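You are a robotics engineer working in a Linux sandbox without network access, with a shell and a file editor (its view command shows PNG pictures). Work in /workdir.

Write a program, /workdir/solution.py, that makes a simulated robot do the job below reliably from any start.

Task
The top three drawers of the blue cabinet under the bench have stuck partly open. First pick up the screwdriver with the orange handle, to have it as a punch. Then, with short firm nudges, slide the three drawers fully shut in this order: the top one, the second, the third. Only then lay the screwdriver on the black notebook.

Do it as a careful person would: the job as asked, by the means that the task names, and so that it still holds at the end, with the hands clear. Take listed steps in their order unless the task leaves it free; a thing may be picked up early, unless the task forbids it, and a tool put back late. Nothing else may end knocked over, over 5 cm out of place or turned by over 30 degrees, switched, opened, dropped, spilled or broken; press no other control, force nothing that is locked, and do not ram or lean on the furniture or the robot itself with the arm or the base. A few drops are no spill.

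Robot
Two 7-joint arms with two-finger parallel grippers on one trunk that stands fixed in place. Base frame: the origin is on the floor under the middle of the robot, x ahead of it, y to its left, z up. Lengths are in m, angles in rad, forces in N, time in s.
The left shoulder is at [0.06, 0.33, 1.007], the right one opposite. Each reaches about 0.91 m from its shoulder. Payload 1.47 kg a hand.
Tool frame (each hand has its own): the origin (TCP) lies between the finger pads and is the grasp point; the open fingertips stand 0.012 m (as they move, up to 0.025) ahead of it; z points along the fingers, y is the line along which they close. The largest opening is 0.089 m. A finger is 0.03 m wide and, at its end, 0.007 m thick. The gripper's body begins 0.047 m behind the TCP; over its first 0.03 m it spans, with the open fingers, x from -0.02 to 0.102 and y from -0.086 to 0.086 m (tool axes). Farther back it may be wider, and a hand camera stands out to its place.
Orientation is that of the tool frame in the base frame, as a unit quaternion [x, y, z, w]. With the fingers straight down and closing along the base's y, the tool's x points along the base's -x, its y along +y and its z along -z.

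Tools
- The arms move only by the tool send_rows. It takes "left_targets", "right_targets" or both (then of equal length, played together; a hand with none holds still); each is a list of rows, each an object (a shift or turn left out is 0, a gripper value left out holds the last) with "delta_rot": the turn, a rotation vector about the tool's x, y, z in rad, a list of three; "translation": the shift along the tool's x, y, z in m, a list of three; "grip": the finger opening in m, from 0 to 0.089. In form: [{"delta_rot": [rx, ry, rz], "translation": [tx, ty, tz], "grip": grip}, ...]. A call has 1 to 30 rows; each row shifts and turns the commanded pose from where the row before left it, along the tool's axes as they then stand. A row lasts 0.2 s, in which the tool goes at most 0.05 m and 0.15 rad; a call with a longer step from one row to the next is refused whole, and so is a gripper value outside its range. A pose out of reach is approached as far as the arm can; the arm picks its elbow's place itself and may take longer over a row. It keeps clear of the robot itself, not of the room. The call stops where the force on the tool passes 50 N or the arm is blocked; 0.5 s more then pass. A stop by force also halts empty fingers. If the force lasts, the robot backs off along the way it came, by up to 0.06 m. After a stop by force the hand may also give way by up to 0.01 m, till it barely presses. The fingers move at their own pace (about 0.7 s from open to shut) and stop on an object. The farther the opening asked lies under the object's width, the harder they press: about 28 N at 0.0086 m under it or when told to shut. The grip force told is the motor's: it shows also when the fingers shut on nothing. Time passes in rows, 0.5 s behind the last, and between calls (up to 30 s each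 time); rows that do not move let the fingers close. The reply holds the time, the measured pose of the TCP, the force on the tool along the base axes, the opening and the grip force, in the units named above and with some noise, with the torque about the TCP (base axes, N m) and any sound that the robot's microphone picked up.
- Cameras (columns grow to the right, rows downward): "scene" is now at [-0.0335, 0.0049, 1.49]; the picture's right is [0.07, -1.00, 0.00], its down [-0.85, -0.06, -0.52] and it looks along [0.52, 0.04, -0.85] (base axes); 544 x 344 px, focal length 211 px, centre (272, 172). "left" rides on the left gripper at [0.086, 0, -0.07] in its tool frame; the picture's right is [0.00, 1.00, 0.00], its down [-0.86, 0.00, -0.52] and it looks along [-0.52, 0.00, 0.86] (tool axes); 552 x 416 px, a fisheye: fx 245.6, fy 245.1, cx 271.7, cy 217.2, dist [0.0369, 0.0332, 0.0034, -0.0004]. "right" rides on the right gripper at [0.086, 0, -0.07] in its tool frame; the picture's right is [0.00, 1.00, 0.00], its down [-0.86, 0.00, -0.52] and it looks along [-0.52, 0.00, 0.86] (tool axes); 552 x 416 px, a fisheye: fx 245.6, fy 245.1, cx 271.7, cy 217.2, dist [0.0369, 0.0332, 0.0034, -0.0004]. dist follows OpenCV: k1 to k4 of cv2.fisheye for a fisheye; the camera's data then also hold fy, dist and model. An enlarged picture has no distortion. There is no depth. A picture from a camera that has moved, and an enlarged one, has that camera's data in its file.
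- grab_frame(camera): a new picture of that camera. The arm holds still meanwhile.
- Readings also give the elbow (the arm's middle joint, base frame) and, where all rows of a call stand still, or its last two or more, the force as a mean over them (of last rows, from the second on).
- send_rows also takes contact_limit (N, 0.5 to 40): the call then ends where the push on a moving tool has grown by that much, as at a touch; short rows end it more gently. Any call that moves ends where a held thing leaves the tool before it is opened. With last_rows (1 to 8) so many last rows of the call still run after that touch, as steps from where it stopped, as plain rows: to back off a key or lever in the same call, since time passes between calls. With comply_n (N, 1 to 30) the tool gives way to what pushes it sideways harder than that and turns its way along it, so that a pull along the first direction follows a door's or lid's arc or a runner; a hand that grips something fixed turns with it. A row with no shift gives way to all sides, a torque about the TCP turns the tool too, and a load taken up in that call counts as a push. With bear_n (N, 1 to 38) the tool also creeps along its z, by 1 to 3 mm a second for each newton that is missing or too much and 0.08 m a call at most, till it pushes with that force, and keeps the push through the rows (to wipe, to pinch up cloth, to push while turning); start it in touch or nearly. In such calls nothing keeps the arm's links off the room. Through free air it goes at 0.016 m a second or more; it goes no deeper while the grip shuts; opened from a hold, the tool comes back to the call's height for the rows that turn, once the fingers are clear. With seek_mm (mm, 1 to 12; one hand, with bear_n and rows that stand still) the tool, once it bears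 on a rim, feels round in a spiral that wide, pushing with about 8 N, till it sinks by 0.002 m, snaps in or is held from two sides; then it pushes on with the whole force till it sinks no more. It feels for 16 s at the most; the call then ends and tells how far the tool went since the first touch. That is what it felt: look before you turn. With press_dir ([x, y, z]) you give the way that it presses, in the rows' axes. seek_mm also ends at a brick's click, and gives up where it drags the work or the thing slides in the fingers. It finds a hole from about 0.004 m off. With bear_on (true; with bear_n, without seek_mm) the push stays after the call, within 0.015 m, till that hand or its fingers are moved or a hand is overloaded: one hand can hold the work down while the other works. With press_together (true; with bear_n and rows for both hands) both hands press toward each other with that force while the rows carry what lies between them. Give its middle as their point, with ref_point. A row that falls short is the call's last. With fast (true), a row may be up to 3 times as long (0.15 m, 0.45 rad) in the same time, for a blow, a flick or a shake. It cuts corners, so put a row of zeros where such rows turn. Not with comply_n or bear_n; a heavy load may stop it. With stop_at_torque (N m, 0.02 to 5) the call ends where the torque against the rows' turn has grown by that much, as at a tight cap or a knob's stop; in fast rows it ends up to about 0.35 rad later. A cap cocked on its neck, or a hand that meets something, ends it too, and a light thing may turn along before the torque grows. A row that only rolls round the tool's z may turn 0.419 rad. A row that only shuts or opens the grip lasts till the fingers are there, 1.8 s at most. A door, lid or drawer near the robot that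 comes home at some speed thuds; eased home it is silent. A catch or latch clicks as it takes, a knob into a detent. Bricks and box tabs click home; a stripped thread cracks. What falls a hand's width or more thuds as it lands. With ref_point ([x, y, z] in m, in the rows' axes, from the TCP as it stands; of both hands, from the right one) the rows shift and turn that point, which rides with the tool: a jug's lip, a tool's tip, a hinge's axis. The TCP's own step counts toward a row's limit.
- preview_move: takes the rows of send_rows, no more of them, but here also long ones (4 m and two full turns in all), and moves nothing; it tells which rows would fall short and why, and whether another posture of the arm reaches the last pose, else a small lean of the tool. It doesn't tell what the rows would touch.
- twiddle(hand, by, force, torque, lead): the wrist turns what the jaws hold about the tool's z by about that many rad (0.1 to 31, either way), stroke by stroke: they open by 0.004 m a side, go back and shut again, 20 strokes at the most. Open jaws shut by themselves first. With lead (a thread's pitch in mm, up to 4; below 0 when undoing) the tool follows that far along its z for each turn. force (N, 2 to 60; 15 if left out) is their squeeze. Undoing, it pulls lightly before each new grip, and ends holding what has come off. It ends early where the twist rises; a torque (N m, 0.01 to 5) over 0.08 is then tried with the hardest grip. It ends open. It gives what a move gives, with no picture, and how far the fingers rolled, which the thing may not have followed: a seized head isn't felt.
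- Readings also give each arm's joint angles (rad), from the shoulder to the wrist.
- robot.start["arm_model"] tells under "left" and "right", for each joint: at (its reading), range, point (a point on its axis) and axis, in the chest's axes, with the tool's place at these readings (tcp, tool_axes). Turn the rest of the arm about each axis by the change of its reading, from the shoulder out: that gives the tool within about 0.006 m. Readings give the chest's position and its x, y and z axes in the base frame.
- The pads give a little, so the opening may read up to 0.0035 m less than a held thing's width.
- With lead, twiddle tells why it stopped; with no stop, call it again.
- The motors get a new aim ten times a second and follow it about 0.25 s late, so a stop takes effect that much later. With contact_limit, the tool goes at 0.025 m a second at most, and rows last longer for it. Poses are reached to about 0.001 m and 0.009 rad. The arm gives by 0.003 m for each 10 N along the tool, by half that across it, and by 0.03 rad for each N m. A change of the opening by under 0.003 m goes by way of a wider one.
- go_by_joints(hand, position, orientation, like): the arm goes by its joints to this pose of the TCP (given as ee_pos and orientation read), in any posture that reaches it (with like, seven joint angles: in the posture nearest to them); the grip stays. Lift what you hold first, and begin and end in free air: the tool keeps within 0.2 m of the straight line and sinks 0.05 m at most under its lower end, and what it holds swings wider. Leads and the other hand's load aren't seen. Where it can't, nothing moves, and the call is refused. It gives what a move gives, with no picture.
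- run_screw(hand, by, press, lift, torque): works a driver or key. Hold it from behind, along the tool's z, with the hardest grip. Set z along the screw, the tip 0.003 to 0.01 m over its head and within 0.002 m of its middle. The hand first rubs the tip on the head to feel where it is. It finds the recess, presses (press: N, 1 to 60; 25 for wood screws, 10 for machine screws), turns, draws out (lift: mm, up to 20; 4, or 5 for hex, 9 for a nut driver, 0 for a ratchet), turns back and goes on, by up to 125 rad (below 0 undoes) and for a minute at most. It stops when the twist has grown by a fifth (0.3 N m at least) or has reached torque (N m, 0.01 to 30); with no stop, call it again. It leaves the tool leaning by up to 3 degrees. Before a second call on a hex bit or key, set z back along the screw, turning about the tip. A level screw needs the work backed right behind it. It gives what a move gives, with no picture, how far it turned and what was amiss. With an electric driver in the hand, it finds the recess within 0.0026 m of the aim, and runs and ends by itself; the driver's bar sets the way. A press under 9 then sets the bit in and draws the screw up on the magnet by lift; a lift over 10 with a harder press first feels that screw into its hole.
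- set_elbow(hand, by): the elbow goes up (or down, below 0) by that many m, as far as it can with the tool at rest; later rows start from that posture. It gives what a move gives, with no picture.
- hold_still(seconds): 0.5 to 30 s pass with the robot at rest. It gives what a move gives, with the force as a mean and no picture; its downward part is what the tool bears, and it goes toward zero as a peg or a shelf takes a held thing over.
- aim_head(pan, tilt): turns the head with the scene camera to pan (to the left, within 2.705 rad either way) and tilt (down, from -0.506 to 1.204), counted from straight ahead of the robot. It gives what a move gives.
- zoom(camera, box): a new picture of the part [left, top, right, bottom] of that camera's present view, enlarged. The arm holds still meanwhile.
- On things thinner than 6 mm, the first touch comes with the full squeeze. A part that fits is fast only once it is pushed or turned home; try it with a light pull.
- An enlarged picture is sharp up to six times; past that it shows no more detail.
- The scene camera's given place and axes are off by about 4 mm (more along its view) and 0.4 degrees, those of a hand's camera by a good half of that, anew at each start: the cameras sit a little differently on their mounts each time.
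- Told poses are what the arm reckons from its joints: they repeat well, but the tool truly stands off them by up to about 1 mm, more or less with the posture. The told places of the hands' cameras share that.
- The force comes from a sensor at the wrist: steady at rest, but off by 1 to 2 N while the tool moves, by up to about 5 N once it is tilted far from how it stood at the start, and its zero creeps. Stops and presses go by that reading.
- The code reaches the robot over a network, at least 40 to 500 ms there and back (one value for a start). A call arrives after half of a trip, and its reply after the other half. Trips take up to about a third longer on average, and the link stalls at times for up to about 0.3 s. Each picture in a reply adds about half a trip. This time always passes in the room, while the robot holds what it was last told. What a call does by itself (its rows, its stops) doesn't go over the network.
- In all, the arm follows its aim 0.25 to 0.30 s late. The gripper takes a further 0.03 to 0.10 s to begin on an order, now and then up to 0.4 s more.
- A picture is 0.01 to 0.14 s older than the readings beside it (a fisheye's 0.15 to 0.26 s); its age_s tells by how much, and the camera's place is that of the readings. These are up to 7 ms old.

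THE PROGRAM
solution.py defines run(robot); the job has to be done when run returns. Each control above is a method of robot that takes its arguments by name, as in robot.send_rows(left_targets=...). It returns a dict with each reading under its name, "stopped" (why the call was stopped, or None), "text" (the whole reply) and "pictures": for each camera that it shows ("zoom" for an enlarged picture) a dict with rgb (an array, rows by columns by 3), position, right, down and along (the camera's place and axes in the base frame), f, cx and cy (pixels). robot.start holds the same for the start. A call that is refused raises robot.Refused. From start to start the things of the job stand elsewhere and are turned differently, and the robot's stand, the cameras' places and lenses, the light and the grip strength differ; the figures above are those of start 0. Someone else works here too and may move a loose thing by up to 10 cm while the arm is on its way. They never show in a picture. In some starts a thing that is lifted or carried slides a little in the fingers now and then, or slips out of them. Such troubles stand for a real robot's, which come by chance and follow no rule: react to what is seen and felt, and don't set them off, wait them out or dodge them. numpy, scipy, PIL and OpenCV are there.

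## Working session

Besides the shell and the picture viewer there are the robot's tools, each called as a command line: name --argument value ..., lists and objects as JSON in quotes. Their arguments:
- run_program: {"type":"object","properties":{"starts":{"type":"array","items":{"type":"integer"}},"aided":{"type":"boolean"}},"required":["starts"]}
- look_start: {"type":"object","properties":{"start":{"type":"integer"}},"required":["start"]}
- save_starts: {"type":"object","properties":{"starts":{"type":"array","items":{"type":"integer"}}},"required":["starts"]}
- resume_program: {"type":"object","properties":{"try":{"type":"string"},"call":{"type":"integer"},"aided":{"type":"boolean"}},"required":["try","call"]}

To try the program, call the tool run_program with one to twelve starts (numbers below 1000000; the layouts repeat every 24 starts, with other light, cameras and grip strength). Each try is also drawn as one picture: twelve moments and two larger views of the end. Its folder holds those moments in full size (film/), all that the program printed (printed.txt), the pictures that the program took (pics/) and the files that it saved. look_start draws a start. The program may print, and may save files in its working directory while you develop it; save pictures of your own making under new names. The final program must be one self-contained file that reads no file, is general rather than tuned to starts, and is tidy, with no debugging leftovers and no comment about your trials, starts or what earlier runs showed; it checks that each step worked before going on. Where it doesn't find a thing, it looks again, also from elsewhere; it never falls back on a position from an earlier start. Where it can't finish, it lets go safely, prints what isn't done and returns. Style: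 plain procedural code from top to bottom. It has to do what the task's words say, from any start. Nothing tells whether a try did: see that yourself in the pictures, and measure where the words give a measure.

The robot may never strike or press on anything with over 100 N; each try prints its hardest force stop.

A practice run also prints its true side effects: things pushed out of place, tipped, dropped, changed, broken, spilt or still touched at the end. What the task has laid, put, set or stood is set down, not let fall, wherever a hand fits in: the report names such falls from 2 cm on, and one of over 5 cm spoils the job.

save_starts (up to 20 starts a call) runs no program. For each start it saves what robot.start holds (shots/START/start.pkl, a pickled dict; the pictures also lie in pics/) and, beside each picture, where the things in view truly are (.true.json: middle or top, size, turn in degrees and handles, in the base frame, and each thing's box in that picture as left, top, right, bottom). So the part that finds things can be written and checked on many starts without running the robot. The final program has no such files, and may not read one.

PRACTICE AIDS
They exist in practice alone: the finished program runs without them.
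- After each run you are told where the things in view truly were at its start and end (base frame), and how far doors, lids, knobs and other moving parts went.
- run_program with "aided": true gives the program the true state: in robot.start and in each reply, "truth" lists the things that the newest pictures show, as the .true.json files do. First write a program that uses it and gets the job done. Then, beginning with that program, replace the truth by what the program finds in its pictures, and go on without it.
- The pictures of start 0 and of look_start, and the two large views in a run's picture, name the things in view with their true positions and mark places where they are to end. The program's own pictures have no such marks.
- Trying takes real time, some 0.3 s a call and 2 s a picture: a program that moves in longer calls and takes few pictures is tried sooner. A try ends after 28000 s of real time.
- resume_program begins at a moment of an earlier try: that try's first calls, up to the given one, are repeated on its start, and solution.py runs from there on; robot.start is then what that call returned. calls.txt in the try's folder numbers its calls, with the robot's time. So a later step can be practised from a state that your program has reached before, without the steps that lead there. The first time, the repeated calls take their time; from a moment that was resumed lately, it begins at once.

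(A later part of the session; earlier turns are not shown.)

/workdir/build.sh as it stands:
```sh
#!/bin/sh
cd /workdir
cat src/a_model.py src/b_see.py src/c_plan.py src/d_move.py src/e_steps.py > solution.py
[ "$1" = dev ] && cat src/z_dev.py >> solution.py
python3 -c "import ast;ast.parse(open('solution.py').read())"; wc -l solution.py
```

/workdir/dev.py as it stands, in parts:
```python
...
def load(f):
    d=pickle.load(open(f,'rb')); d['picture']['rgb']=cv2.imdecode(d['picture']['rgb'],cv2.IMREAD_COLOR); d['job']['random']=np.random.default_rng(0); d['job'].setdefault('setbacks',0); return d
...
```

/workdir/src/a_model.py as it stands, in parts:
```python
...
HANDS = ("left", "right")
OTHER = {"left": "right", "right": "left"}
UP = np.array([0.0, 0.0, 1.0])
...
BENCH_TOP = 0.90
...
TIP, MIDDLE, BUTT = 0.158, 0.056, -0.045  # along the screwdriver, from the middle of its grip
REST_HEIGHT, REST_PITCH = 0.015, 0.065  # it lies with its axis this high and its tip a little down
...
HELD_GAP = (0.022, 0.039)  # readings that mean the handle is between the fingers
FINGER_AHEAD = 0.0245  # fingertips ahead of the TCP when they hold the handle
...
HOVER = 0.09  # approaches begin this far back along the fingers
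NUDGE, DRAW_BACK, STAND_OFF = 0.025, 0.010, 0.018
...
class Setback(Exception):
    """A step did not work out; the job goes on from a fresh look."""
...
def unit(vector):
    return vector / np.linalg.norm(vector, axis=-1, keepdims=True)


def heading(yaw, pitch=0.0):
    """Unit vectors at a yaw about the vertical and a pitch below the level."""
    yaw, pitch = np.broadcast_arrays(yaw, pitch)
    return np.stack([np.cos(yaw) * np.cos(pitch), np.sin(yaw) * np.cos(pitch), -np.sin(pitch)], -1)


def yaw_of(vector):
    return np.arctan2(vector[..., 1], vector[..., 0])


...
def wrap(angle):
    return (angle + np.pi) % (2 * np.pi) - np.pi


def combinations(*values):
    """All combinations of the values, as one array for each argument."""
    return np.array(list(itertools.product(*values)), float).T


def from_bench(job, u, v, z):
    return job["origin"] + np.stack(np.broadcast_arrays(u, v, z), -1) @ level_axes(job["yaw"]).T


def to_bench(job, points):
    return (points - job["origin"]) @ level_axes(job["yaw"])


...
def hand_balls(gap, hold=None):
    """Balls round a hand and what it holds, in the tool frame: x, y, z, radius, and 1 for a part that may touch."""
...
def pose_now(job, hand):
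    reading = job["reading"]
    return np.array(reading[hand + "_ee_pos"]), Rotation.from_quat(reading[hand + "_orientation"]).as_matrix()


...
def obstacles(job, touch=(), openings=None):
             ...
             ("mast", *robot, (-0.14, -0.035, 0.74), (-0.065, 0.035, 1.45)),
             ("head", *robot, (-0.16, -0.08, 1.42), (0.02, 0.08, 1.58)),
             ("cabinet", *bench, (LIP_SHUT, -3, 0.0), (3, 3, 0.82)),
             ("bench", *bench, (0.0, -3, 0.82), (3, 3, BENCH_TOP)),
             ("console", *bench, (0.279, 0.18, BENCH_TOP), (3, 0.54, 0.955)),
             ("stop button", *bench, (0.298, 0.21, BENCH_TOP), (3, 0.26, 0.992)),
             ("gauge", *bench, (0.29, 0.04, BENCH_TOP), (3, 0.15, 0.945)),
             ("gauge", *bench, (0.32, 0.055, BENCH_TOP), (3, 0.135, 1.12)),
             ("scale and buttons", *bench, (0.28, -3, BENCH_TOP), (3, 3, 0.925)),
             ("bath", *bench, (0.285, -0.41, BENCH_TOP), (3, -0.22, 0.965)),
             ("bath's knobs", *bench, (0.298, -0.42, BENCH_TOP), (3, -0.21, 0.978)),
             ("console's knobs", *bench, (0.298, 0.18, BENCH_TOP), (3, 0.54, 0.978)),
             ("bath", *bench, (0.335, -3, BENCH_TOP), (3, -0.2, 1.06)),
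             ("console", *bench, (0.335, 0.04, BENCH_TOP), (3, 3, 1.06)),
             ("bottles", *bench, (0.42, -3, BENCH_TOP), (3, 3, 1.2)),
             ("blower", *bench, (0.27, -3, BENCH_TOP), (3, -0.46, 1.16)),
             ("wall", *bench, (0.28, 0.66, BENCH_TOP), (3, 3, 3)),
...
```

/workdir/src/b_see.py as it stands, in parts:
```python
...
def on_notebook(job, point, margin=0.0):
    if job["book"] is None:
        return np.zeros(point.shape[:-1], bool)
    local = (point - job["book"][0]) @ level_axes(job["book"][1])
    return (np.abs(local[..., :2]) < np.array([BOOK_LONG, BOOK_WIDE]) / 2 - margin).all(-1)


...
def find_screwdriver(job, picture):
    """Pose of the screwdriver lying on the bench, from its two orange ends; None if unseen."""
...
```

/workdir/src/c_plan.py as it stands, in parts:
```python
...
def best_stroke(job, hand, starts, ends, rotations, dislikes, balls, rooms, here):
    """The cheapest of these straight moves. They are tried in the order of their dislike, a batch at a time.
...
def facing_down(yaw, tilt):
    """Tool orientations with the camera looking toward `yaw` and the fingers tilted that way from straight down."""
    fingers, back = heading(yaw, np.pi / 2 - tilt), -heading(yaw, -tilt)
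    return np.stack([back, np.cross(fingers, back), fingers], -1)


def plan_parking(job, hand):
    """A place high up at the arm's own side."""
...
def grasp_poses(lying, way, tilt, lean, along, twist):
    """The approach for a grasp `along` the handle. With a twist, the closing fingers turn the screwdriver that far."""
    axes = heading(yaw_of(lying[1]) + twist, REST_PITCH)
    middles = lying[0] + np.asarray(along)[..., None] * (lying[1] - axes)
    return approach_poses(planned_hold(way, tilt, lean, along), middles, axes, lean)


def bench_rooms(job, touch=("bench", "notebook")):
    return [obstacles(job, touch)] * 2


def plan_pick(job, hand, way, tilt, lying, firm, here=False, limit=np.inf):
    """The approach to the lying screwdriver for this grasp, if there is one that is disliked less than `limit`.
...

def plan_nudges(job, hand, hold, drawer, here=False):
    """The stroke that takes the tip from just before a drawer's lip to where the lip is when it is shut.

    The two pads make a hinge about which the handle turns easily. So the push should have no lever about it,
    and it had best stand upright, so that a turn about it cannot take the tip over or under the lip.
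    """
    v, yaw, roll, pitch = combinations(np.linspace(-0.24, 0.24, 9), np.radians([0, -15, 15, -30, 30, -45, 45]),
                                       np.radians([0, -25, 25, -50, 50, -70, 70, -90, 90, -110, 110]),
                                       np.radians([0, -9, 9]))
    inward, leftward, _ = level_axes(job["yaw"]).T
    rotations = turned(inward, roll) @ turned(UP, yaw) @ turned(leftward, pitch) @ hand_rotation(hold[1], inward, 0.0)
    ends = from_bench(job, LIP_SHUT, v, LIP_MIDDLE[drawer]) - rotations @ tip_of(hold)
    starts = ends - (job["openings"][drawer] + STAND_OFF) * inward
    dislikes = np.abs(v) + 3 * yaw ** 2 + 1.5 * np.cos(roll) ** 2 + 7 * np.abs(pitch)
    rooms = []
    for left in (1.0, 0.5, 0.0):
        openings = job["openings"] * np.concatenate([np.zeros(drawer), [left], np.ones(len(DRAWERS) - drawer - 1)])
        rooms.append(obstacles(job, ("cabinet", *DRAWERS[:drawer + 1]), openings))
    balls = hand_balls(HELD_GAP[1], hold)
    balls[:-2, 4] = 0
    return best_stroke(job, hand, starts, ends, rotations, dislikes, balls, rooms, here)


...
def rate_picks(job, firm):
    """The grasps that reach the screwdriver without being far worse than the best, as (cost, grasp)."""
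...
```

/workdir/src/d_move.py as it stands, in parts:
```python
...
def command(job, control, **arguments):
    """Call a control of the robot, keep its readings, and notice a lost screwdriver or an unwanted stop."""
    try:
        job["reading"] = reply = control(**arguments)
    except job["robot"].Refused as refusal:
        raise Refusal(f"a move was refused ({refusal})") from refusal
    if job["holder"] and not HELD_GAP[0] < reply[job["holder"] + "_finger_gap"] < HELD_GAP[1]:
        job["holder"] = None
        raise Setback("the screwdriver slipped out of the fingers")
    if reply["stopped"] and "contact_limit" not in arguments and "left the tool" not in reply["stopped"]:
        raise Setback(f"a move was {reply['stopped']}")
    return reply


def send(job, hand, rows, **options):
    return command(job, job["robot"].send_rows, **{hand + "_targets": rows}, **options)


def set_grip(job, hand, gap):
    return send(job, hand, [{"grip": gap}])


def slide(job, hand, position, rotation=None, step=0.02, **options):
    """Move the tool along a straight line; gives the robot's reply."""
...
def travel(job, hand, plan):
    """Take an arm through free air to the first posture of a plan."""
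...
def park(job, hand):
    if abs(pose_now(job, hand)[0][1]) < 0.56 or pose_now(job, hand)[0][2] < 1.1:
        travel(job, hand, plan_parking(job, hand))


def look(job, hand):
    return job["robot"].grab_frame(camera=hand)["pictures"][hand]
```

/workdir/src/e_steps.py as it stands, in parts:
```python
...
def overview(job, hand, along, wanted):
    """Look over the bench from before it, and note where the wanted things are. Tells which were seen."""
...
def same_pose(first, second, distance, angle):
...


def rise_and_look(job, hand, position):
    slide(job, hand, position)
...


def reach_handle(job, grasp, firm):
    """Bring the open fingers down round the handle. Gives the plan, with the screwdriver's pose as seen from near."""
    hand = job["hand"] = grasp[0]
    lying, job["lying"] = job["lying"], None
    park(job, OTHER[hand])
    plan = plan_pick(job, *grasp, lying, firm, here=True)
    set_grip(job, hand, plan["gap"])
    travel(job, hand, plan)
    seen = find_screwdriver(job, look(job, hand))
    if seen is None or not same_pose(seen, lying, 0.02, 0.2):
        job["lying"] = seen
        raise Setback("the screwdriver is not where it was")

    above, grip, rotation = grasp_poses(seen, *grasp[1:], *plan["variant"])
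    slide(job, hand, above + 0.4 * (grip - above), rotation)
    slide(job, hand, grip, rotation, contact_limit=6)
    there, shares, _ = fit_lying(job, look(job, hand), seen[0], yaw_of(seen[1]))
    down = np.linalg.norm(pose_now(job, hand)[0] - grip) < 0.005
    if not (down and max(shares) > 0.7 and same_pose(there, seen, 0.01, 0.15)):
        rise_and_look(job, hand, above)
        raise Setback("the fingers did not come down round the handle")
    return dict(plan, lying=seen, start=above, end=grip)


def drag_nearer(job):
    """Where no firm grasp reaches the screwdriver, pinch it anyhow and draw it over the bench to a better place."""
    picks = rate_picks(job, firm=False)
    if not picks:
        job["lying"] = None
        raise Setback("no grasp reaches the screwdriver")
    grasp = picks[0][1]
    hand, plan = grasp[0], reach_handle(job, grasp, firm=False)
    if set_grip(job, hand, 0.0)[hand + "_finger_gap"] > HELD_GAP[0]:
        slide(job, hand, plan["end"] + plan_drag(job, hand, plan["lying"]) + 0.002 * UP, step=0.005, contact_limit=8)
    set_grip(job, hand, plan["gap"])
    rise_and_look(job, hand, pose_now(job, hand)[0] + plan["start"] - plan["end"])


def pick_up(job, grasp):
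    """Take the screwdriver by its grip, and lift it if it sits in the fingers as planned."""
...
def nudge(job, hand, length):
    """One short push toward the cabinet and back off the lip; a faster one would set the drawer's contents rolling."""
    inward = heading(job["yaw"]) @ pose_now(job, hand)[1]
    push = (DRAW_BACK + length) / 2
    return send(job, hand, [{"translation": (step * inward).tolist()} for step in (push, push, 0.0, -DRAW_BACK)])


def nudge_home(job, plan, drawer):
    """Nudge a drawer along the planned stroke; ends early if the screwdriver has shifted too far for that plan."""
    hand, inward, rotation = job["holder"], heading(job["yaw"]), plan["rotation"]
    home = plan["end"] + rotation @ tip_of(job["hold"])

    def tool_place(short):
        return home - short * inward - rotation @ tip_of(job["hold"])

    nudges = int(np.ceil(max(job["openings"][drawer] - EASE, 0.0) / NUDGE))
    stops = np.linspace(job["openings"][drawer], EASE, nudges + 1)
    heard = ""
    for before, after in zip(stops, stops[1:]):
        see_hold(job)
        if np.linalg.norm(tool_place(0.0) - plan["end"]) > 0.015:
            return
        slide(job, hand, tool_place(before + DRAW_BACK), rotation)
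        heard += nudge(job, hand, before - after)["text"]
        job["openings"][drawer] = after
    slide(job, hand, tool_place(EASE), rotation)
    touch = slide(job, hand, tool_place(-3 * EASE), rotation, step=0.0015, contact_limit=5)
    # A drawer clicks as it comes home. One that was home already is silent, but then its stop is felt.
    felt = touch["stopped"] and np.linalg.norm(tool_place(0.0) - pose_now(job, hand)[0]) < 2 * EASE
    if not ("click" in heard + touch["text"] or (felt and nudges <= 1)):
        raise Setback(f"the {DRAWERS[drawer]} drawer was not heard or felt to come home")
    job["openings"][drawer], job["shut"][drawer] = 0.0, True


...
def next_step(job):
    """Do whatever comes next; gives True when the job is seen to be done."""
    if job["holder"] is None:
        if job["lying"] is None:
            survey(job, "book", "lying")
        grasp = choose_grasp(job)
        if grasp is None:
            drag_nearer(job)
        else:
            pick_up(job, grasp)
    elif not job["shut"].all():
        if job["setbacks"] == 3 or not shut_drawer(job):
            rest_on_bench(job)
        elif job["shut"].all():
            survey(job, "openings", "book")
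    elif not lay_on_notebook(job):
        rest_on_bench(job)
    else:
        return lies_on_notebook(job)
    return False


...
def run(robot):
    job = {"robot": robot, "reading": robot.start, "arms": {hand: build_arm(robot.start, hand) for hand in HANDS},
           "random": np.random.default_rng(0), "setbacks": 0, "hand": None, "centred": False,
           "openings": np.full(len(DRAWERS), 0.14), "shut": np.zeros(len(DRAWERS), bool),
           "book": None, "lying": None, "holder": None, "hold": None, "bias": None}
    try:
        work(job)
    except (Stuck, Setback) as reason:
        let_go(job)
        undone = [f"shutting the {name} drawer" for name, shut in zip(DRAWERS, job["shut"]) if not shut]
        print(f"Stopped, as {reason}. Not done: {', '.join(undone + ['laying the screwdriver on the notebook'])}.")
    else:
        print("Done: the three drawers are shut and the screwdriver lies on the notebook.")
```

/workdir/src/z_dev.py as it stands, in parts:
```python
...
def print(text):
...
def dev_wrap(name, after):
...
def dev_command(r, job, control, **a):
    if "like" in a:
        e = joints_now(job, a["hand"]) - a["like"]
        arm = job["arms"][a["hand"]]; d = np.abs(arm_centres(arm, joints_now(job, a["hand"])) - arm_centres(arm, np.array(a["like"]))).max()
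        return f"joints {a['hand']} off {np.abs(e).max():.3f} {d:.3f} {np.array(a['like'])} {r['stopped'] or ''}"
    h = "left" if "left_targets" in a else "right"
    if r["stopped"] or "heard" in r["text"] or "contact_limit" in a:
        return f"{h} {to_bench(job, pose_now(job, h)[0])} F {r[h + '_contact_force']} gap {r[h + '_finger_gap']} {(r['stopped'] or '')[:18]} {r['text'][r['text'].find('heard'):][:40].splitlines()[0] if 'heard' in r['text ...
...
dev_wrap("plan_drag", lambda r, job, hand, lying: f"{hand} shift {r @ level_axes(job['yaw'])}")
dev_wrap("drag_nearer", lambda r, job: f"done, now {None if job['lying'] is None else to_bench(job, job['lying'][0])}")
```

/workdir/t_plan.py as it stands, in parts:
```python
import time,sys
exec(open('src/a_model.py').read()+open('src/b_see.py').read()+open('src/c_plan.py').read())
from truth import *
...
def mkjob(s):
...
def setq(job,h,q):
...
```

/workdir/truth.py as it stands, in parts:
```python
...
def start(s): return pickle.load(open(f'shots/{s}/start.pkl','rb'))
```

View /workdir/tmp.png

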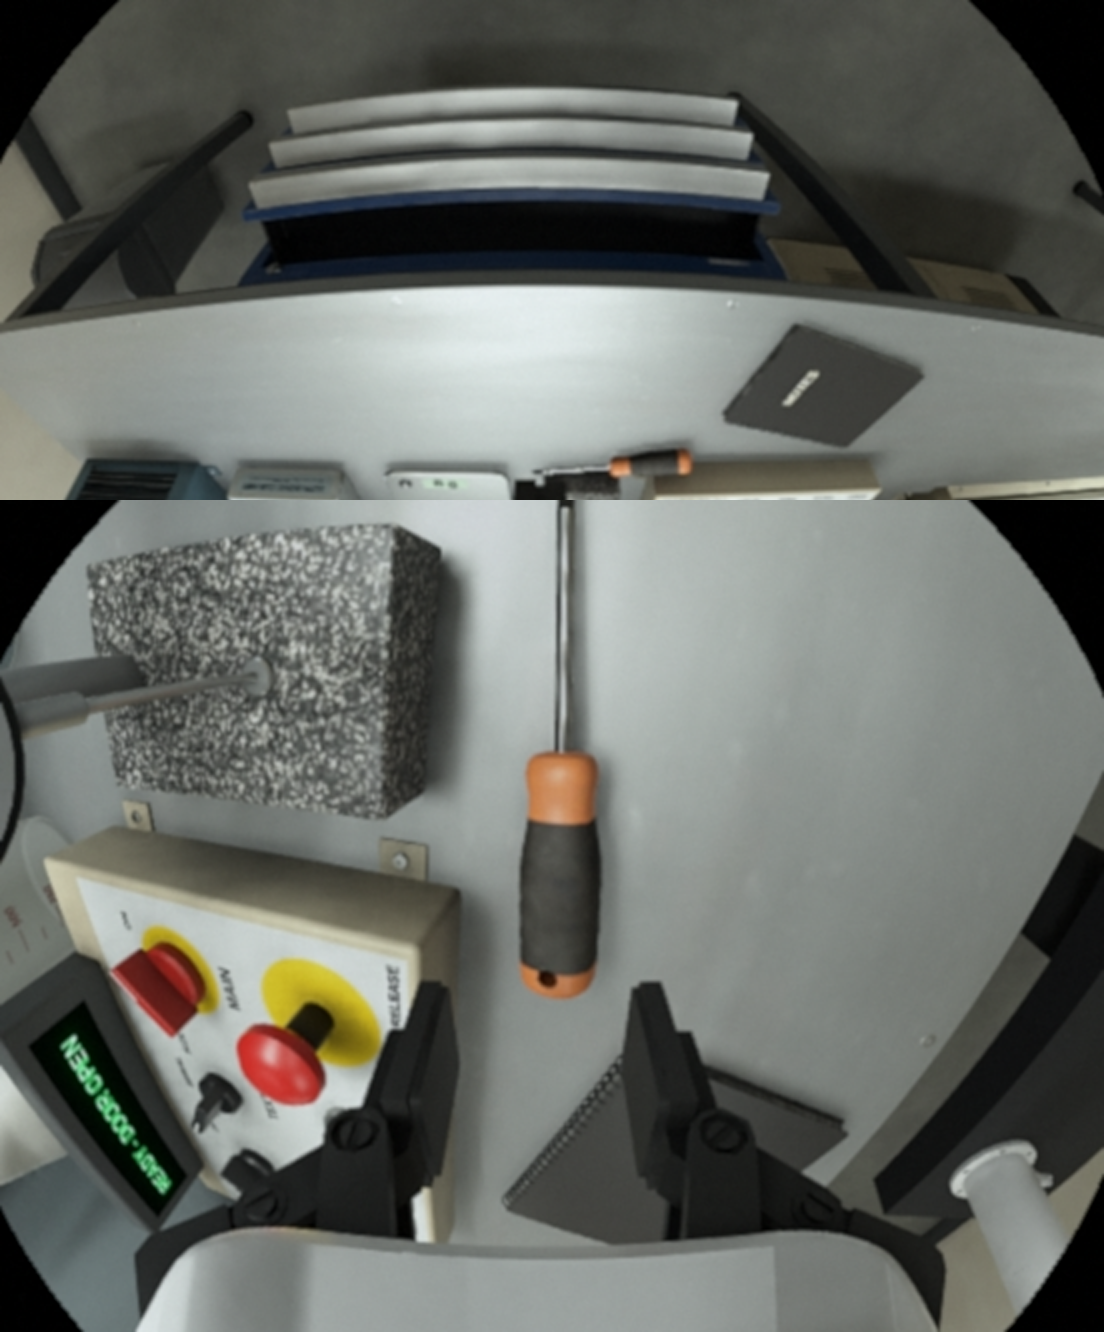

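```bash
cd /workdir && cat t_chain.py; python3 - <<'E'
from dev import *
import re
seen={}
for run in sorted(glob.glob('runs/02*')+glob.glob('runs/030*')):
    fs=sorted(glob.glob(run+'/look_00*overview.pkl'))
    if not fs: continue
    s=int(re.search(r'start(\d+)',run).group(1))
    d=pickle.load(open(fs[0],'rb'))
    t=d['truth'].get('cross screwdriver')
    if t is None or d['job']['reading']['clock']>20: continue
    job=d['job']
    seen[s%24]=(to_bench(job,np.array(t['handles'][0]))[:2], round(t['yaw']-np.degrees(job['yaw'])), np.array(t['handles'][0])[:2])
for k in sorted(seen): print(k,*seen[k])
E
grep -l "slipped out" runs/*/printed.txt | wc -l; ls -d runs/* | wc -l
```

```text
"""plan-level simulation of the whole job"""
import time,sys
exec(open('t_plan.py').read().split("if __name__")[0])
def chain(job):
    out=[]; worst=0
    for h in HANDS:
        p=plan_parking(job,h); setq(job,h,p['joints'])
    parked={h:joints_now(job,h) for h in HANDS}
    for step in range(14):
        t0=time.process_time()
        if job['holder'] is None:
            for h in HANDS: setq(job,h,parked[h])
            g=choose_grasp(job)
            if g is None:
                picks=rate_picks(job,False)
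                if not picks: return out+['NO GRASP'],False,worst
                g=picks[0][1]; pk=plan_pick(job,*g,job['lying'],False,True); sh=plan_drag(job,g[0],job['lying'])
                job['lying']=(job['lying'][0]+sh,heading(yaw_of(job['lying'][1])+0.5*pk['variant'][2],REST_PITCH)); out.append(f'drag{np.linalg.norm(sh):.2f}')
            else:
                pk=plan_pick(job,*g,job['lying'],True,True)
                if not np.isfinite(pk['cost']): return out+['PICK inf here'],False,worst
                job['holder']=g[0]; job['hold']=planned_hold(*g[1:],pk['variant'][0]); setq(job,g[0],pk['joints'])
                out.append(f"pick {g[0][0]}{g[1]:+d} {np.degrees(g[2]-REST_PITCH):.0f} ({pk['cost']:.1f})")
        else:
            h=job['holder']
            if not job['shut'].all():
                k=int(np.argmin(job['shut'])); p=plan_nudges(job,h,job['hold'],k,True)
                if abs(job['hold'][1][2])>0.85: p={'cost':np.inf}
                if np.isfinite(p['cost']):
                    out.append(f"n{k}({p['cost']:.1f} dq{np.linalg.norm(p['joints']-joints_now(job,h)):.1f})"); job['shut'][k]=True; job['openings'][k]=0; setq(job,h,p['joints'])
            else:
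                p=plan_laying(job,h,job['hold'],True)
                if np.isfinite(p['cost']): return out+[f"lay({p['cost']:.1f})"],True,worst
            if not np.isfinite(p['cost']):
                p=plan_resting(job,h,job['hold'],True)
                if not np.isfinite(p['cost']): return out+['NO REST'],False,worst
                b=to_bench(job,p['lying'][0]); out.append(f"REST u{b[0]:.2f} v{b[1]:.2f} y{np.degrees(wrap(yaw_of(p['lying'][1])-job['yaw'])):.0f} l{p['lean']}")
                r=job['random']; job['lying']=(p['lying'][0]+r.normal(0,0.004,3)*[1,1,0],heading(yaw_of(p['lying'][1])+r.normal(0,0.03),REST_PITCH)); job['holder']=None
        worst=max(worst,time.process_time()-t0)
    return out+['LOOP'],False,worst
if __name__=='__main__':
    if sys.argv[1]=='base':
        for s in map(int,sys.argv[2:]):
            o,ok,w=chain(mkjob(s)); print(s,'OK' if ok else 'FAIL',*o,f'{w:.0f}s',flush=True)
    else:
        mode,seed,N=sys.argv[1],int(sys.argv[2]),int(sys.argv[3]); rng=np.random.default_rng(seed); bad=0
        for k in range(N):
            s=k%24 if len(sys.argv)<5 else int(sys.argv[4+k%(len(sys.argv)-4)]); job=mkjob(s); m0,a0=job['lying']
            while True:
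                if mode=='move':
                    mid=m0+rng.uniform(0.05,0.1)*heading(rng.uniform(0,2*np.pi)); ax=heading(yaw_of(a0)+rng.uniform(-0.2,0.2),REST_PITCH)
                else:
                    mid=m0+rng.uniform(0.0,0.2)*heading(rng.uniform(0,2*np.pi)); ax=heading(yaw_of(a0)+rng.uniform(-1.2,1.2),REST_PITCH)
                d=to_bench(job,mid+np.array([[BUTT],[TIP],[0.0]])*ax)[:,0]
                if d[0]<0.262 and d[1]<0.275 and d[2]<0.26 and d[2]>0.015 and d[0]>0.0 and d[1]>-0.08 and not np.any(on_notebook(job,mid+np.linspace(BUTT,TIP,9)[:,None]*ax,-0.018)): break
            job['lying']=(mid,ax); b=to_bench(job,mid); o,ok,w=chain(job); bad+=not ok
            if not ok or len(o)>5: print(s,f'u {b[0]:.3f} v {b[1]:.3f} yaw {np.degrees(wrap(yaw_of(ax)-job["yaw"])):.0f}','OK' if ok else 'FAIL',*o,f'{w:.0f}s',flush=True)
        print('bad',bad,'of',N)
0 [0.021 0.024] -42 [0.619 0.02 ]
1 [ 0.104 -0.082] -68 [ 0.678 -0.152]
2 [0.228 0.169] -82 [ 0.706 -0.028]
3 [0.176 0.029] -124 [ 0.802 -0.019]
4 [ 0.124 -0.167] 146 [ 0.605 -0.267]
5 [0.114 0.031] -80 [ 0.595 -0.169]
6 [0.182 0.131] 180 [ 0.833 -0.067]
7 [0.151 0.104] 148 [ 0.53 -0.1 ]
8 [0.123 0.002] 132 [ 0.602 -0.099]
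9 [0.094 0.118] -30 [0.572 0.017]
10 [ 0.146 -0.126] 75 [ 0.62  -0.333]
11 [0.093 0.075] 29 [ 0.571 -0.127]
12 [ 0.162 -0.136] -173 [ 0.637 -0.291]
13 [0.184 0.083] -175 [0.663 0.026]
14 [ 0.024 -0.175] 31 [ 0.606 -0.281]
15 [ 0.08 -0.04] 75 [ 0.505 -0.145]
16 [ 0.129 -0.135] -110 [ 0.605 -0.239]
17 [ 0.171 -0.184] -153 [ 0.648 -0.333]
18 [0.071 0.041] -95 [ 0.601 -0.119]
19 [ 0.124 -0.028] 206 [ 0.614 -0.17 ]
20 [ 0.103 -0.225] 97 [ 0.68  -0.377]
21 [0.053 0.017] -67 [ 0.531 -0.081]
22 [ 0.229 -0.242] 88 [0.779 0.218]
23 [ 0.187 -0.074] 98 [ 0.719 -0.182]
15
111
```

```bash
cd /workdir && for f in $(grep -l "slipped out" runs/02[3-9]*/log.txt runs/030*/log.txt); do echo "== $f"; grep -v 'command joints\|plan_path' $f | grep -B1 -A4 "slipped out" | grep -v "travel\|notebook" | sed 's/  */ /g' | cut -c1-130; done
```

```text
== runs/029_start42/log.txt
>>> Trying again: the screwdriver slipped out of the fingers.
[ 172.0 #28] find_screwdriver [0.136 0.428 0.928] -92 err [4.528 5.987 0. ] -0.0 (0.3s)
[ 172.0 #28] choose_grasp ('left', -1, np.float64(0.065)) (1.1s)
== runs/029_start43/log.txt
[ 46.2 #4] find_hold mid [-2.753 0. 17.029] pitch 18.8 true mid [ 0.485 0.257 14.323] pitch 18.9 y -0.01 0.08 0.1 0.12 (0.2s)
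>>> Trying again: the screwdriver slipped out of the fingers.
[ 53.0 #5] find_screwdriver [ 0.131 -0.022 0.915] 160 err [-0.787 -0.212 0. ] -0.9 (0.3s)
[ 53.0 #5] choose_grasp ('right', 1, np.float64(0.3267993877991494)) (11.1s)
== runs/029_start51/log.txt
[ 171.0 #25] find_hold mid [-0.261 0. 19.518] pitch -36.0 true mid [-1.219 -0.02 18.982] pitch -37.3 y 0.05 0.0 0.0011 0.0 (0.2s)
>>> Trying again: the screwdriver slipped out of the fingers.
[ 180.5 #26] find_screwdriver [ 0.128 -0.022 0.915] -113 err [-3.371 -1.339 0. ] 0.5 (0.2s)
[ 180.5 #26] choose_grasp ('right', -1, np.float64(-0.6331317007977317)) (0.9s)
== runs/030_start42/log.txt
[ 41.7 #4] find_hold mid [3.031 0. 9.011] pitch 3.0 true mid [ 3.728 0.138 14.978] pitch 3.5 y 0.01 0.08 0.1 0.12 (0.3s)
>>> Trying again: the screwdriver slipped out of the fingers.
[ 48.6 #5] find_screwdriver [0.096 0.041 0.915] -93 err [ 6.825 -2.173 -2. ] -2.8 (0.3s)
[ 48.6 #5] choose_grasp ('right', 1, np.float64(0.3267993877991494)) (13.2s)
== runs/030_start50/log.txt
[ 38.5 #4] find_hold mid [-1.459 0. 17.804] pitch 2.2 true mid [-1.884 -0.376 14.672] pitch 3.4 y 0.03 0.08 0.1 0.12 (0.3s)
>>> Trying again: the screwdriver slipped out of the fingers.
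[ 53.8 #5] find_screwdriver [0.256 0.191 0.915] -75 err [ 3.967 -2.388 -2. ] 3.9 (0.4s)
[ 53.8 #5] choose_grasp None (0.2s)
== runs/030_start51/log.txt
[ 37.9 #5] plan_nudges 0 cost 2.40 axis [ 0.954 0.156 -0.256] fingers [-0.245 -0.968 0.059] hinge load -0.15 (0.4s)
>>> Trying again: the screwdriver slipped out of the fingers.
[ 47.0 #6] find_screwdriver [0.047 0.235 0.928] -99 err [-2.652 -1.722 0. ] -0.8 (0.4s)
[ 47.0 #6] choose_grasp ('left', 1, np.float64(0.3267993877991494)) (5.6s)
```

```bash
cd /workdir && cp -r src src_030 && python3 - <<'E'
import re
p='src/c_plan.py'; s=open(p).read()
s=s.replace('''def plan_nudges(job, hand, hold, drawer, here=False):''','''def plan_rolling(job, hand, lying, here=False):
    """The approach that sets the shut fingertips across the top of the handle, with the hand on the near side."""
    across = unit(np.cross(UP, lying[1]))
    across *= np.copysign(1, across @ heading(job["yaw"]))
    turn, tilt = combinations((0.0, -0.3, 0.3), (0.0, 0.15, 0.3, 0.45))
    rotations = facing_down(yaw_of(across) + turn, tilt)
    ends = lying[0] + REST_HEIGHT * UP - FINGER_AHEAD * rotations[..., 2]
    plan = best_stroke(job, hand, ends - HOVER * unit(rotations[..., 2] - UP), ends, rotations, 3 * np.hypot(turn, tilt),
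                       hand_balls(0.0), bench_rooms(job, ("bench", "console", "gauge", "bath", "scale")), here)
    return dict(plan, gap=0.0, across=across)


def plan_nudges(job, hand, hold, drawer, here=False):''')
open(p,'w').write(s)
p='src/a_model.py'; s=open(p).read()
s=s.replace('"scale and buttons"','"scale"')
open(p,'w').write(s)

p='src/e_steps.py'; s=open(p).read()
old=s[s.index('def reach_handle'):s.index('    above, grip, rotation = grasp_poses(seen')]
new='''def hover(job, hand, planner):
    """Bring a hand over the screwdriver and look. Gives the planner's plan and the pose as seen from near."""
    job["hand"], lying, job["lying"] = hand, job["lying"], None
    park(job, OTHER[hand])
    plan = planner(lying)
    set_grip(job, hand, plan["gap"])
    travel(job, hand, plan)
    seen = find_screwdriver(job, look(job, hand))
    if seen is None or not same_pose(seen, lying, 0.02, 0.2):
        job["lying"] = seen
        raise Setback("the screwdriver is not where it was")
    return plan, seen


def reach_handle(job, grasp, firm):
    """Bring the open fingers down round the handle. Gives the plan, with the screwdriver's pose as seen from near."""
    hand = grasp[0]
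    plan, seen = hover(job, hand, lambda lying: plan_pick(job, *grasp, lying, firm, here=True))
'''
s=s.replace(old,new)
old=s[s.index('def drag_nearer'):s.index('    hand, plan = grasp[0], reach_handle(job, grasp, firm=False)')]
new='''def roll_nearer(job):
    """Where no finger fits behind the screwdriver, press lightly on top of its handle and roll it forward."""
    hand = min(HANDS, key=lambda hand: plan_rolling(job, hand, job["lying"])["cost"])
    plan, seen = hover(job, hand, lambda lying: plan_rolling(job, hand, lying, here=True))
    top = seen[0] + REST_HEIGHT * UP - FINGER_AHEAD * plan["rotation"][:, 2]
    if slide(job, hand, top + 0.3 * (top - plan["start"]) * 0.3, contact_limit=3)["stopped"]:
        slide(job, hand, pose_now(job, hand)[0] - 0.04 * plan["across"], step=0.004, bear_n=4)
    rise_and_look(job, hand, pose_now(job, hand)[0] + plan["start"] - plan["end"])


def drag_nearer(job, grasp):
    """Where no firm grasp reaches the screwdriver, pinch it anyhow and draw it over the bench to a better place."""
'''
s=s.replace(old,new)
s=s.replace('''        if grasp is None:
            drag_nearer(job)
        else:
            pick_up(job, grasp)
''','''        if grasp is not None:
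            pick_up(job, grasp)
        elif pinches := rate_picks(job, firm=False):
            drag_nearer(job, pinches[0][1])
        else:
            roll_nearer(job)
''')
open(p,'w').write(s)
E
grep -n "heard" runs/030_start49/log.txt | head; grep -n "heard\|click" runs/030_start49/calls.txt | head -5; sed -n 1,30p runs/030_start50/calls.txt | cut -c1-160; cat t_plan.py | head -40
```

```text
53:[  76.2 #8] command left [-0.159 -0.015  0.779] F [1.7, 0.4, -1.8] gap 0.032  heard: click (0.0s)
65:[ 101.9 #12] command left [-0.135  0.004  0.71 ] F [0.6, 0.2, -1.7] gap 0.032 stopped in row 13  heard: click (0.0s)
78:[ 127.2 #17] command left [-0.128  0.011  0.676] F [1.3, 0.0, -1.5] gap 0.032  heard: click (0.0s)
86:>>> Trying again: the third drawer was not heard or felt to come home.
1 1.7 s go_by_joints
2 3.6 s go_by_joints
3 5.2 s go_by_joints
4 7.1 s go_by_joints
5 8.3 s go_by_joints
6 8.5 s grab_frame
7 19.5 s send_rows
8 21.0 s go_by_joints
9 22.5 s go_by_joints
10 23.9 s go_by_joints
11 25.4 s go_by_joints
12 26.9 s go_by_joints
13 28.4 s go_by_joints
14 29.9 s go_by_joints
15 31.4 s go_by_joints
16 31.6 s grab_frame
17 33.4 s send_rows
18 36.3 s send_rows
19 36.6 s grab_frame
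20 38.5 s send_rows
21 38.7 s grab_frame
22 41.6 s send_rows
23 43.2 s go_by_joints
24 44.7 s go_by_joints
25 46.2 s go_by_joints
26 47.7 s go_by_joints
27 49.3 s go_by_joints
28 50.8 s go_by_joints
29 52.3 s go_by_joints
30 53.8 s go_by_joints
import time,sys
exec(open('src/a_model.py').read()+open('src/b_see.py').read()+open('src/c_plan.py').read())
from truth import *
np.set_printoptions(precision=2,suppress=True,linewidth=190)
def mkjob(s):
    d=start(s);T=truth(s)
    job=dict(reading=dict(d),arms={h:build_arm(d,h) for h in HANDS},holder=None,hold=None,openings=np.array([.08,.1,.12]),shut=np.zeros(3,bool),setbacks=0,random=np.random.default_rng(0))
    job['origin']=T['O']-0.023*T['n']; job['yaw']=yaw_of(T['n'])
    job['book']=(np.array([*T['nb']['centre'][:2],BENCH_TOP+BOOK_THICK]),np.radians(T['nb']['yaw']+90))
    job['lying']=(np.array([*T['sd']['handles'][0][:2],BENCH_TOP+REST_HEIGHT]),heading(np.radians(T['sd']['yaw']),REST_PITCH))
    return job
def setq(job,h,q):
    p,R=tool_pose(job['arms'][h],q); job['reading'].update({h+'_joint angles':q,h+'_ee_pos':p,h+'_orientation':Rotation.from_matrix(R).as_quat()})
if __name__=='__main__':
  for s in (range(24) if len(sys.argv)<2 else map(int,sys.argv[1:])):
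    job=mkjob(s);t0=time.time()
    g=choose_grasp(job);t1=time.time()
    if g is None: print(s,'none');continue
    h,way,tilt=g;pk=plan_pick(job,*g,job['lying']);hold=planned_hold(way,tilt,*pk['variant'][:2])
    def desc(k):
        r=plan_nudges(job,h,hold,k)
        if 'index' not in r: return 'none'
        R=level_axes(job['yaw']).T@r['rotation']; a=R@hold[1]
        return f"{r['cost']:.1f}(hz{abs(R[2,1]):.2f} side{np.degrees(np.arcsin(R[0,1])):.0f} lev{np.degrees(np.cross(a,R[:,1])[0]):.0f} v{to_bench(job,r['end']+r['rotation']@tip_of(hold))[1]:.2f})"
    print(s,h,way,round(np.degrees(tilt-REST_PITCH)),f"pick {pk['cost']:.1f} var {pk['variant']}",*map(desc,range(3)),f"lay {plan_laying(job,h,hold)['cost']:.1f}",f'{t1-t0:.1f}s')
```

```bash
cd /workdir && python3 - <<'E'
p='src/e_steps.py'; s=open(p).read()
s=s.replace('''    if slide(job, hand, top + 0.3 * (top - plan["start"]) * 0.3, contact_limit=3)["stopped"]:''','''    if slide(job, hand, top + 0.1 * (plan["end"] - plan["start"]), step=0.004, contact_limit=3)["stopped"]:''')
s=s.replace('''    return send(job, hand, [{"translation": (step * inward).tolist()} for step in (push, push, 0.0, -DRAW_BACK)])''','''    send(job, hand, [{"translation": (step * inward).tolist()} for step in (push, push, 0.0, -DRAW_BACK)])''')
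s=s.replace('''    heard = ""
''','''    job["clicked"] = False
''')
s=s.replace('''        heard += nudge(job, hand, before - after)["text"]
''','''        nudge(job, hand, before - after)
''')
s=s.replace('''    if not ("click" in heard + touch["text"] or (felt and nudges <= 1)):''','''    if not (job["clicked"] or (felt and nudges <= 1)):''')
s=s.replace('''"setbacks": 0, "hand": None, "centred": False,''','''"setbacks": 0, "hand": None, "centred": False, "clicked": False,''')
open(p,'w').write(s)
p='src/d_move.py'; s=open(p).read()
s=s.replace('''    """Call a control of the robot, keep its readings, and notice a lost screwdriver or an unwanted stop."""''','''    """Call a control of the robot, keep its readings, and notice a click, a lost screwdriver or an unwanted stop."""''')
s=s.replace('''    if job["holder"] and not HELD_GAP''','''    job["clicked"] |= "click" in reply["text"]
    if job["holder"] and not HELD_GAP''')
open(p,'w').write(s)
p='src/z_dev.py'; s=open(p).read()
s=s.replace('''dev_wrap("drag_nearer", lambda r, job:''','''dev_wrap("plan_rolling", lambda r, job, hand, lying, here=False: f"{hand} cost {r['cost']:.2f} index {r.get('index')}")
dev_wrap("roll_nearer", lambda r, job: f"done, now {None if job['lying'] is None else to_bench(job, job['lying'][0])}")
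dev_wrap("drag_nearer", lambda r, job, grasp:''')
s=s.replace('''if r["stopped"] or "heard" in r["text"] or "contact_limit" in a:''','''if r["stopped"] or "heard" in r["text"] or "contact_limit" in a or "bear_n" in a:''')
open(p,'w').write(s)
E
./build.sh dev
cat > t_roll.py <<'E'
exec(open('t_plan.py').read().split("if __name__")[0])
rng=np.random.default_rng(0); n={'firm':0,'drag':0,'roll':0,'none':0}
for k in range(int(sys.argv[1])):
    s=k%24; job=mkjob(s)
    for h in HANDS: setq(job,h,plan_parking(job,h)['joints'])
    v0=to_bench(job,job['lying'][0])[1]
    while True:
        mid=from_bench(job,rng.uniform(0.23,0.265),v0+rng.uniform(-0.12,0.12),BENCH_TOP+REST_HEIGHT); ax=heading(job['yaw']+rng.choice([-1,1])*np.pi/2+rng.uniform(-0.6,0.6),REST_PITCH)
        d=to_bench(job,mid+np.array([[BUTT+0.008],[TIP],[0.05]])*ax)[:,0]
        if d[0]<0.264 and d[1]<0.285 and d[2]<0.268 and not np.any(on_notebook(job,mid+np.linspace(BUTT,TIP,9)[:,None]*ax,-0.018)): break
    job['lying']=(mid,ax); b=to_bench(job,mid)
    if rate_picks(job,True): r='firm'
    elif rate_picks(job,False): r='drag'
    else:
        c=[plan_rolling(job,h,job['lying']) for h in HANDS]; r='roll' if np.isfinite(min(x['cost'] for x in c)) else 'none'
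        print(s,f"u {b[0]:.3f} v {b[1]:.3f} yaw {np.degrees(wrap(yaw_of(ax)-job['yaw'])):.0f} base {mid[:2]}",r,[(round(x['cost'],1),x.get('index')) for x in c])
    n[r]+=1
print(n)
E
python3 t_roll.py 96
```

```text
1395 solution.py
0 u 0.258 v 0.125 yaw -83 base [0.72 0.26] roll [(np.float64(1.4), np.int64(3)), (inf, None)]
1 u 0.256 v -0.230 yaw -87 base [ 0.84 -0.23] roll [(inf, None), (np.float64(2.2), np.int64(7))]
2 u 0.254 v 0.208 yaw 82 base [0.73 0.01] roll [(np.float64(1.7), np.int64(3)), (np.float64(1.7), np.int64(3))]
12 u 0.255 v -0.257 yaw -89 base [ 0.74 -0.41] roll [(inf, None), (np.float64(1.6), np.int64(2))]
16 u 0.260 v -0.245 yaw 82 base [ 0.74 -0.34] roll [(inf, None), (np.float64(2.0), np.int64(3))]
19 u 0.244 v 0.062 yaw 94 base [ 0.77 -0.18] roll [(inf, None), (np.float64(1.6), np.int64(3))]
20 u 0.250 v -0.350 yaw 92 base [ 0.83 -0.45] roll [(inf, None), (np.float64(1.8), np.int64(3))]
3 u 0.248 v 0.092 yaw 88 base [0.88 0.04] none [(inf, None), (inf, None)]
4 u 0.257 v -0.150 yaw 83 base [ 0.74 -0.25] roll [(inf, None), (np.float64(0.9), np.int64(2))]
6 u 0.245 v 0.153 yaw 120 base [ 0.92 -0.05] none [(inf, None), (inf, None)]
7 u 0.250 v -0.010 yaw -85 base [ 0.63 -0.21] roll [(np.float64(2.4), np.int64(7)), (np.float64(0.5), np.int64(0))]
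8 u 0.256 v -0.014 yaw -84 base [ 0.74 -0.11] roll [(inf, None), (np.float64(1.1), np.int64(2))]
10 u 0.260 v -0.168 yaw -91 base [ 0.74 -0.32] roll [(inf, None), (np.float64(1.3), np.int64(6))]
13 u 0.258 v 0.090 yaw 94 base [0.74 0.04] roll [(np.float64(1.4), np.int64(3)), (np.float64(1.6), np.int64(3))]
19 u 0.264 v -0.130 yaw 87 base [ 0.65 -0.34] roll [(inf, None), (np.float64(0.0), np.int64(0))]
21 u 0.255 v -0.081 yaw 80 base [ 0.74 -0.18] roll [(inf, None), (np.float64(0.9), np.int64(2))]
22 u 0.256 v -0.346 yaw 85 base [0.87 0.17] none [(inf, None), (inf, None)]
4 u 0.257 v -0.261 yaw -96 base [ 0.74 -0.36] roll [(inf, None), (np.float64(2.0), np.int64(3))]
6 u 0.238 v 0.179 yaw -77 base [ 0.92 -0.02] none [(inf, None), (inf, None)]
7 u 0.254 v 0.069 yaw 95 base [ 0.63 -0.13] roll [(np.float64(1.5), np.int64(3)), (np.float64(1.2), np.int64(2))]
10 u 0.259 v -0.251 yaw -86 base [ 0.74 -0.4 ] roll [(inf, None), (np.float64(1.7), np.int64(2))]
14 u 0.251 v -0.209 yaw 95 base [ 0.83 -0.31] roll [(inf, None), (np.float64(1.7), np.int64(7))]
15 u 0.261 v 0.065 yaw -83 base [ 0.71 -0.2 ] roll [(inf, None), (np.float64(1.4), np.int64(3))]
20 u 0.257 v -0.189 yaw -89 base [ 0.84 -0.29] roll [(inf, None), (np.float64(1.9), np.int64(7))]
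0 u 0.247 v -0.042 yaw -100 base [0.83 0.13] none [(inf, None), (inf, None)]
4 u 0.254 v -0.129 yaw 96 base [ 0.73 -0.23] roll [(inf, None), (np.float64(1.3), np.int64(6))]
6 u 0.253 v 0.192 yaw 103 base [ 0.93 -0.01] none [(inf, None), (inf, None)]
15 u 0.253 v -0.113 yaw -85 base [ 0.58 -0.32] roll [(inf, None), (np.float64(0.0), np.int64(0))]
16 u 0.256 v -0.053 yaw 91 base [ 0.74 -0.15] roll [(inf, None), (np.float64(0.9), np.int64(2))]
19 u 0.259 v -0.153 yaw 83 base [ 0.63 -0.35] roll [(inf, None), (np.float64(0.4), np.int64(1))]
22 u 0.257 v -0.302 yaw -85 base [0.84 0.2 ] none [(inf, None), (inf, None)]
{'firm': 29, 'drag': 36, 'roll': 24, 'none': 7}
```

run_program --starts '[50,49]' --aided true

```text
start 50: the program ran to its end; ended at 203 s after 135 calls; force stops 0; side effects: none; picture: runs/031_start50/film.png
truly, at the start (base frame, m): cross screwdriver middle [0.714, -0.084, 0.915], turned -82.0 degrees; top drawer cabinet drawer middle [0.593, -0.2, 0.706], slid to 0.08 (shut 0.0, open 0.375); second drawer cabinet drawer middle [0.573, -0.2, 0.634], slid to 0.1 (shut 0.0, open 0.375); third drawer cabinet drawer middle [0.553, -0.2, 0.562], slid to 0.12 (shut 0.0, open 0.375); notebook middle [0.611, 0.171, 0.906], turned 165.0 degrees
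truly, at the end (base frame, m): cross screwdriver middle [0.611, 0.172, 0.928], turned 105.0 degrees; top drawer cabinet drawer middle [0.673, -0.2, 0.706], slid to -0.0 (shut 0.0, open 0.375); second drawer cabinet drawer middle [0.673, -0.2, 0.634], slid to -0.0 (shut 0.0, open 0.375); third drawer cabinet drawer middle [0.673, -0.2, 0.562], slid to -0.0 (shut 0.0, open 0.375); notebook middle [0.611, 0.171, 0.906], turned 165.0 degrees
truly, parts that move: top drawer cabinet drawer slides from 0 (shut) to 375 (open) mm: 80 at the start, 0 to 80 on the way, -0 at the end; second drawer cabinet drawer slides from 0 (shut) to 375 (open) mm: 100 at the start, -0 to 100 on the way, -0 at the end; third drawer cabinet drawer slides from 0 (shut) to 375 (open) mm: 120 at the start, 0 to 120 on the way, -0 at the end; gauge plunger slides from 0 (shut) to 25 (open) mm: -0 at the start, -0 to -0 on the way, -0 at the end; emergency stop slides from 0 (shut) to 8 (open) mm: 0 at the start, 0 to 0 on the way, 0 at the end; reset button slides from 0 (shut) to 4 (open) mm: -0 at the start, -0 to -0 on the way, -0 at the end; park button slides from 0 (shut) to 4 (open) mm: -0 at the start, -0 to -0 on the way, -0 at the end; main switch turns from 0 (shut) to 90 (open) degrees: 90 at the start, 90 to 90 on the way, 90 at the end
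Trying again: the screwdriver slipped out of the fingers.
Done: the three drawers are shut and the screwdriver lies on the notebook.

start 49: the program ran to its end; ended at 161 s after 122 calls; force stops 0; side effects: none; picture: runs/031_start49/film.png
truly, at the start (base frame, m): cross screwdriver middle [0.7, -0.204, 0.915], turned -68.0 degrees; top drawer cabinet drawer middle [0.693, 0.0, 0.706], slid to 0.08 (shut 0.0, open 0.375); second drawer cabinet drawer middle [0.673, 0.0, 0.634], slid to 0.1 (shut 0.0, open 0.375); third drawer cabinet drawer middle [0.653, 0.0, 0.562], slid to 0.12 (shut 0.0, open 0.375); notebook middle [0.658, 0.394, 0.906], turned -11.0 degrees
truly, at the end (base frame, m): cross screwdriver middle [0.662, 0.393, 0.928], turned -70.0 degrees; top drawer cabinet drawer middle [0.773, 0.0, 0.706], slid to -0.0 (shut 0.0, open 0.375); second drawer cabinet drawer middle [0.773, 0.0, 0.634], slid to -0.0 (shut 0.0, open 0.375); third drawer cabinet drawer middle [0.773, 0.0, 0.562], slid to -0.0 (shut 0.0, open 0.375); notebook middle [0.658, 0.394, 0.906], turned -11.0 degrees
truly, parts that move: top drawer cabinet drawer slides from 0 (shut) to 375 (open) mm: 80 at the start, 0 to 80 on the way, -0 at the end; second drawer cabinet drawer slides from 0 (shut) to 375 (open) mm: 100 at the start, -0 to 100 on the way, -0 at the end; third drawer cabinet drawer slides from 0 (shut) to 375 (open) mm: 120 at the start, -0 to 120 on the way, -0 at the end; extractor switch turns from 0 (shut) to 90 (open) degrees: 0 at the start, 0 to 0 on the way, 0 at the end; bath timer dial turns from 0 (shut) to 90 (open) degrees: 0 at the start, 0 to 0 on the way, 0 at the end; reset button slides from 0 (shut) to 4 (open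) mm: -0 at the start, -0 to -0 on the way, -0 at the end; emergency stop slides from 0 (shut) to 8 (open) mm: 0 at the start, 0 to 0 on the way, 0 at the end; park button slides from 0 (shut) to 4 (open) mm: -0 at the start, -0 to -0 on the way, -0 at the end
Trying again: the notebook is not where it was.
Done: the three drawers are shut and the screwdriver lies on the notebook.
```

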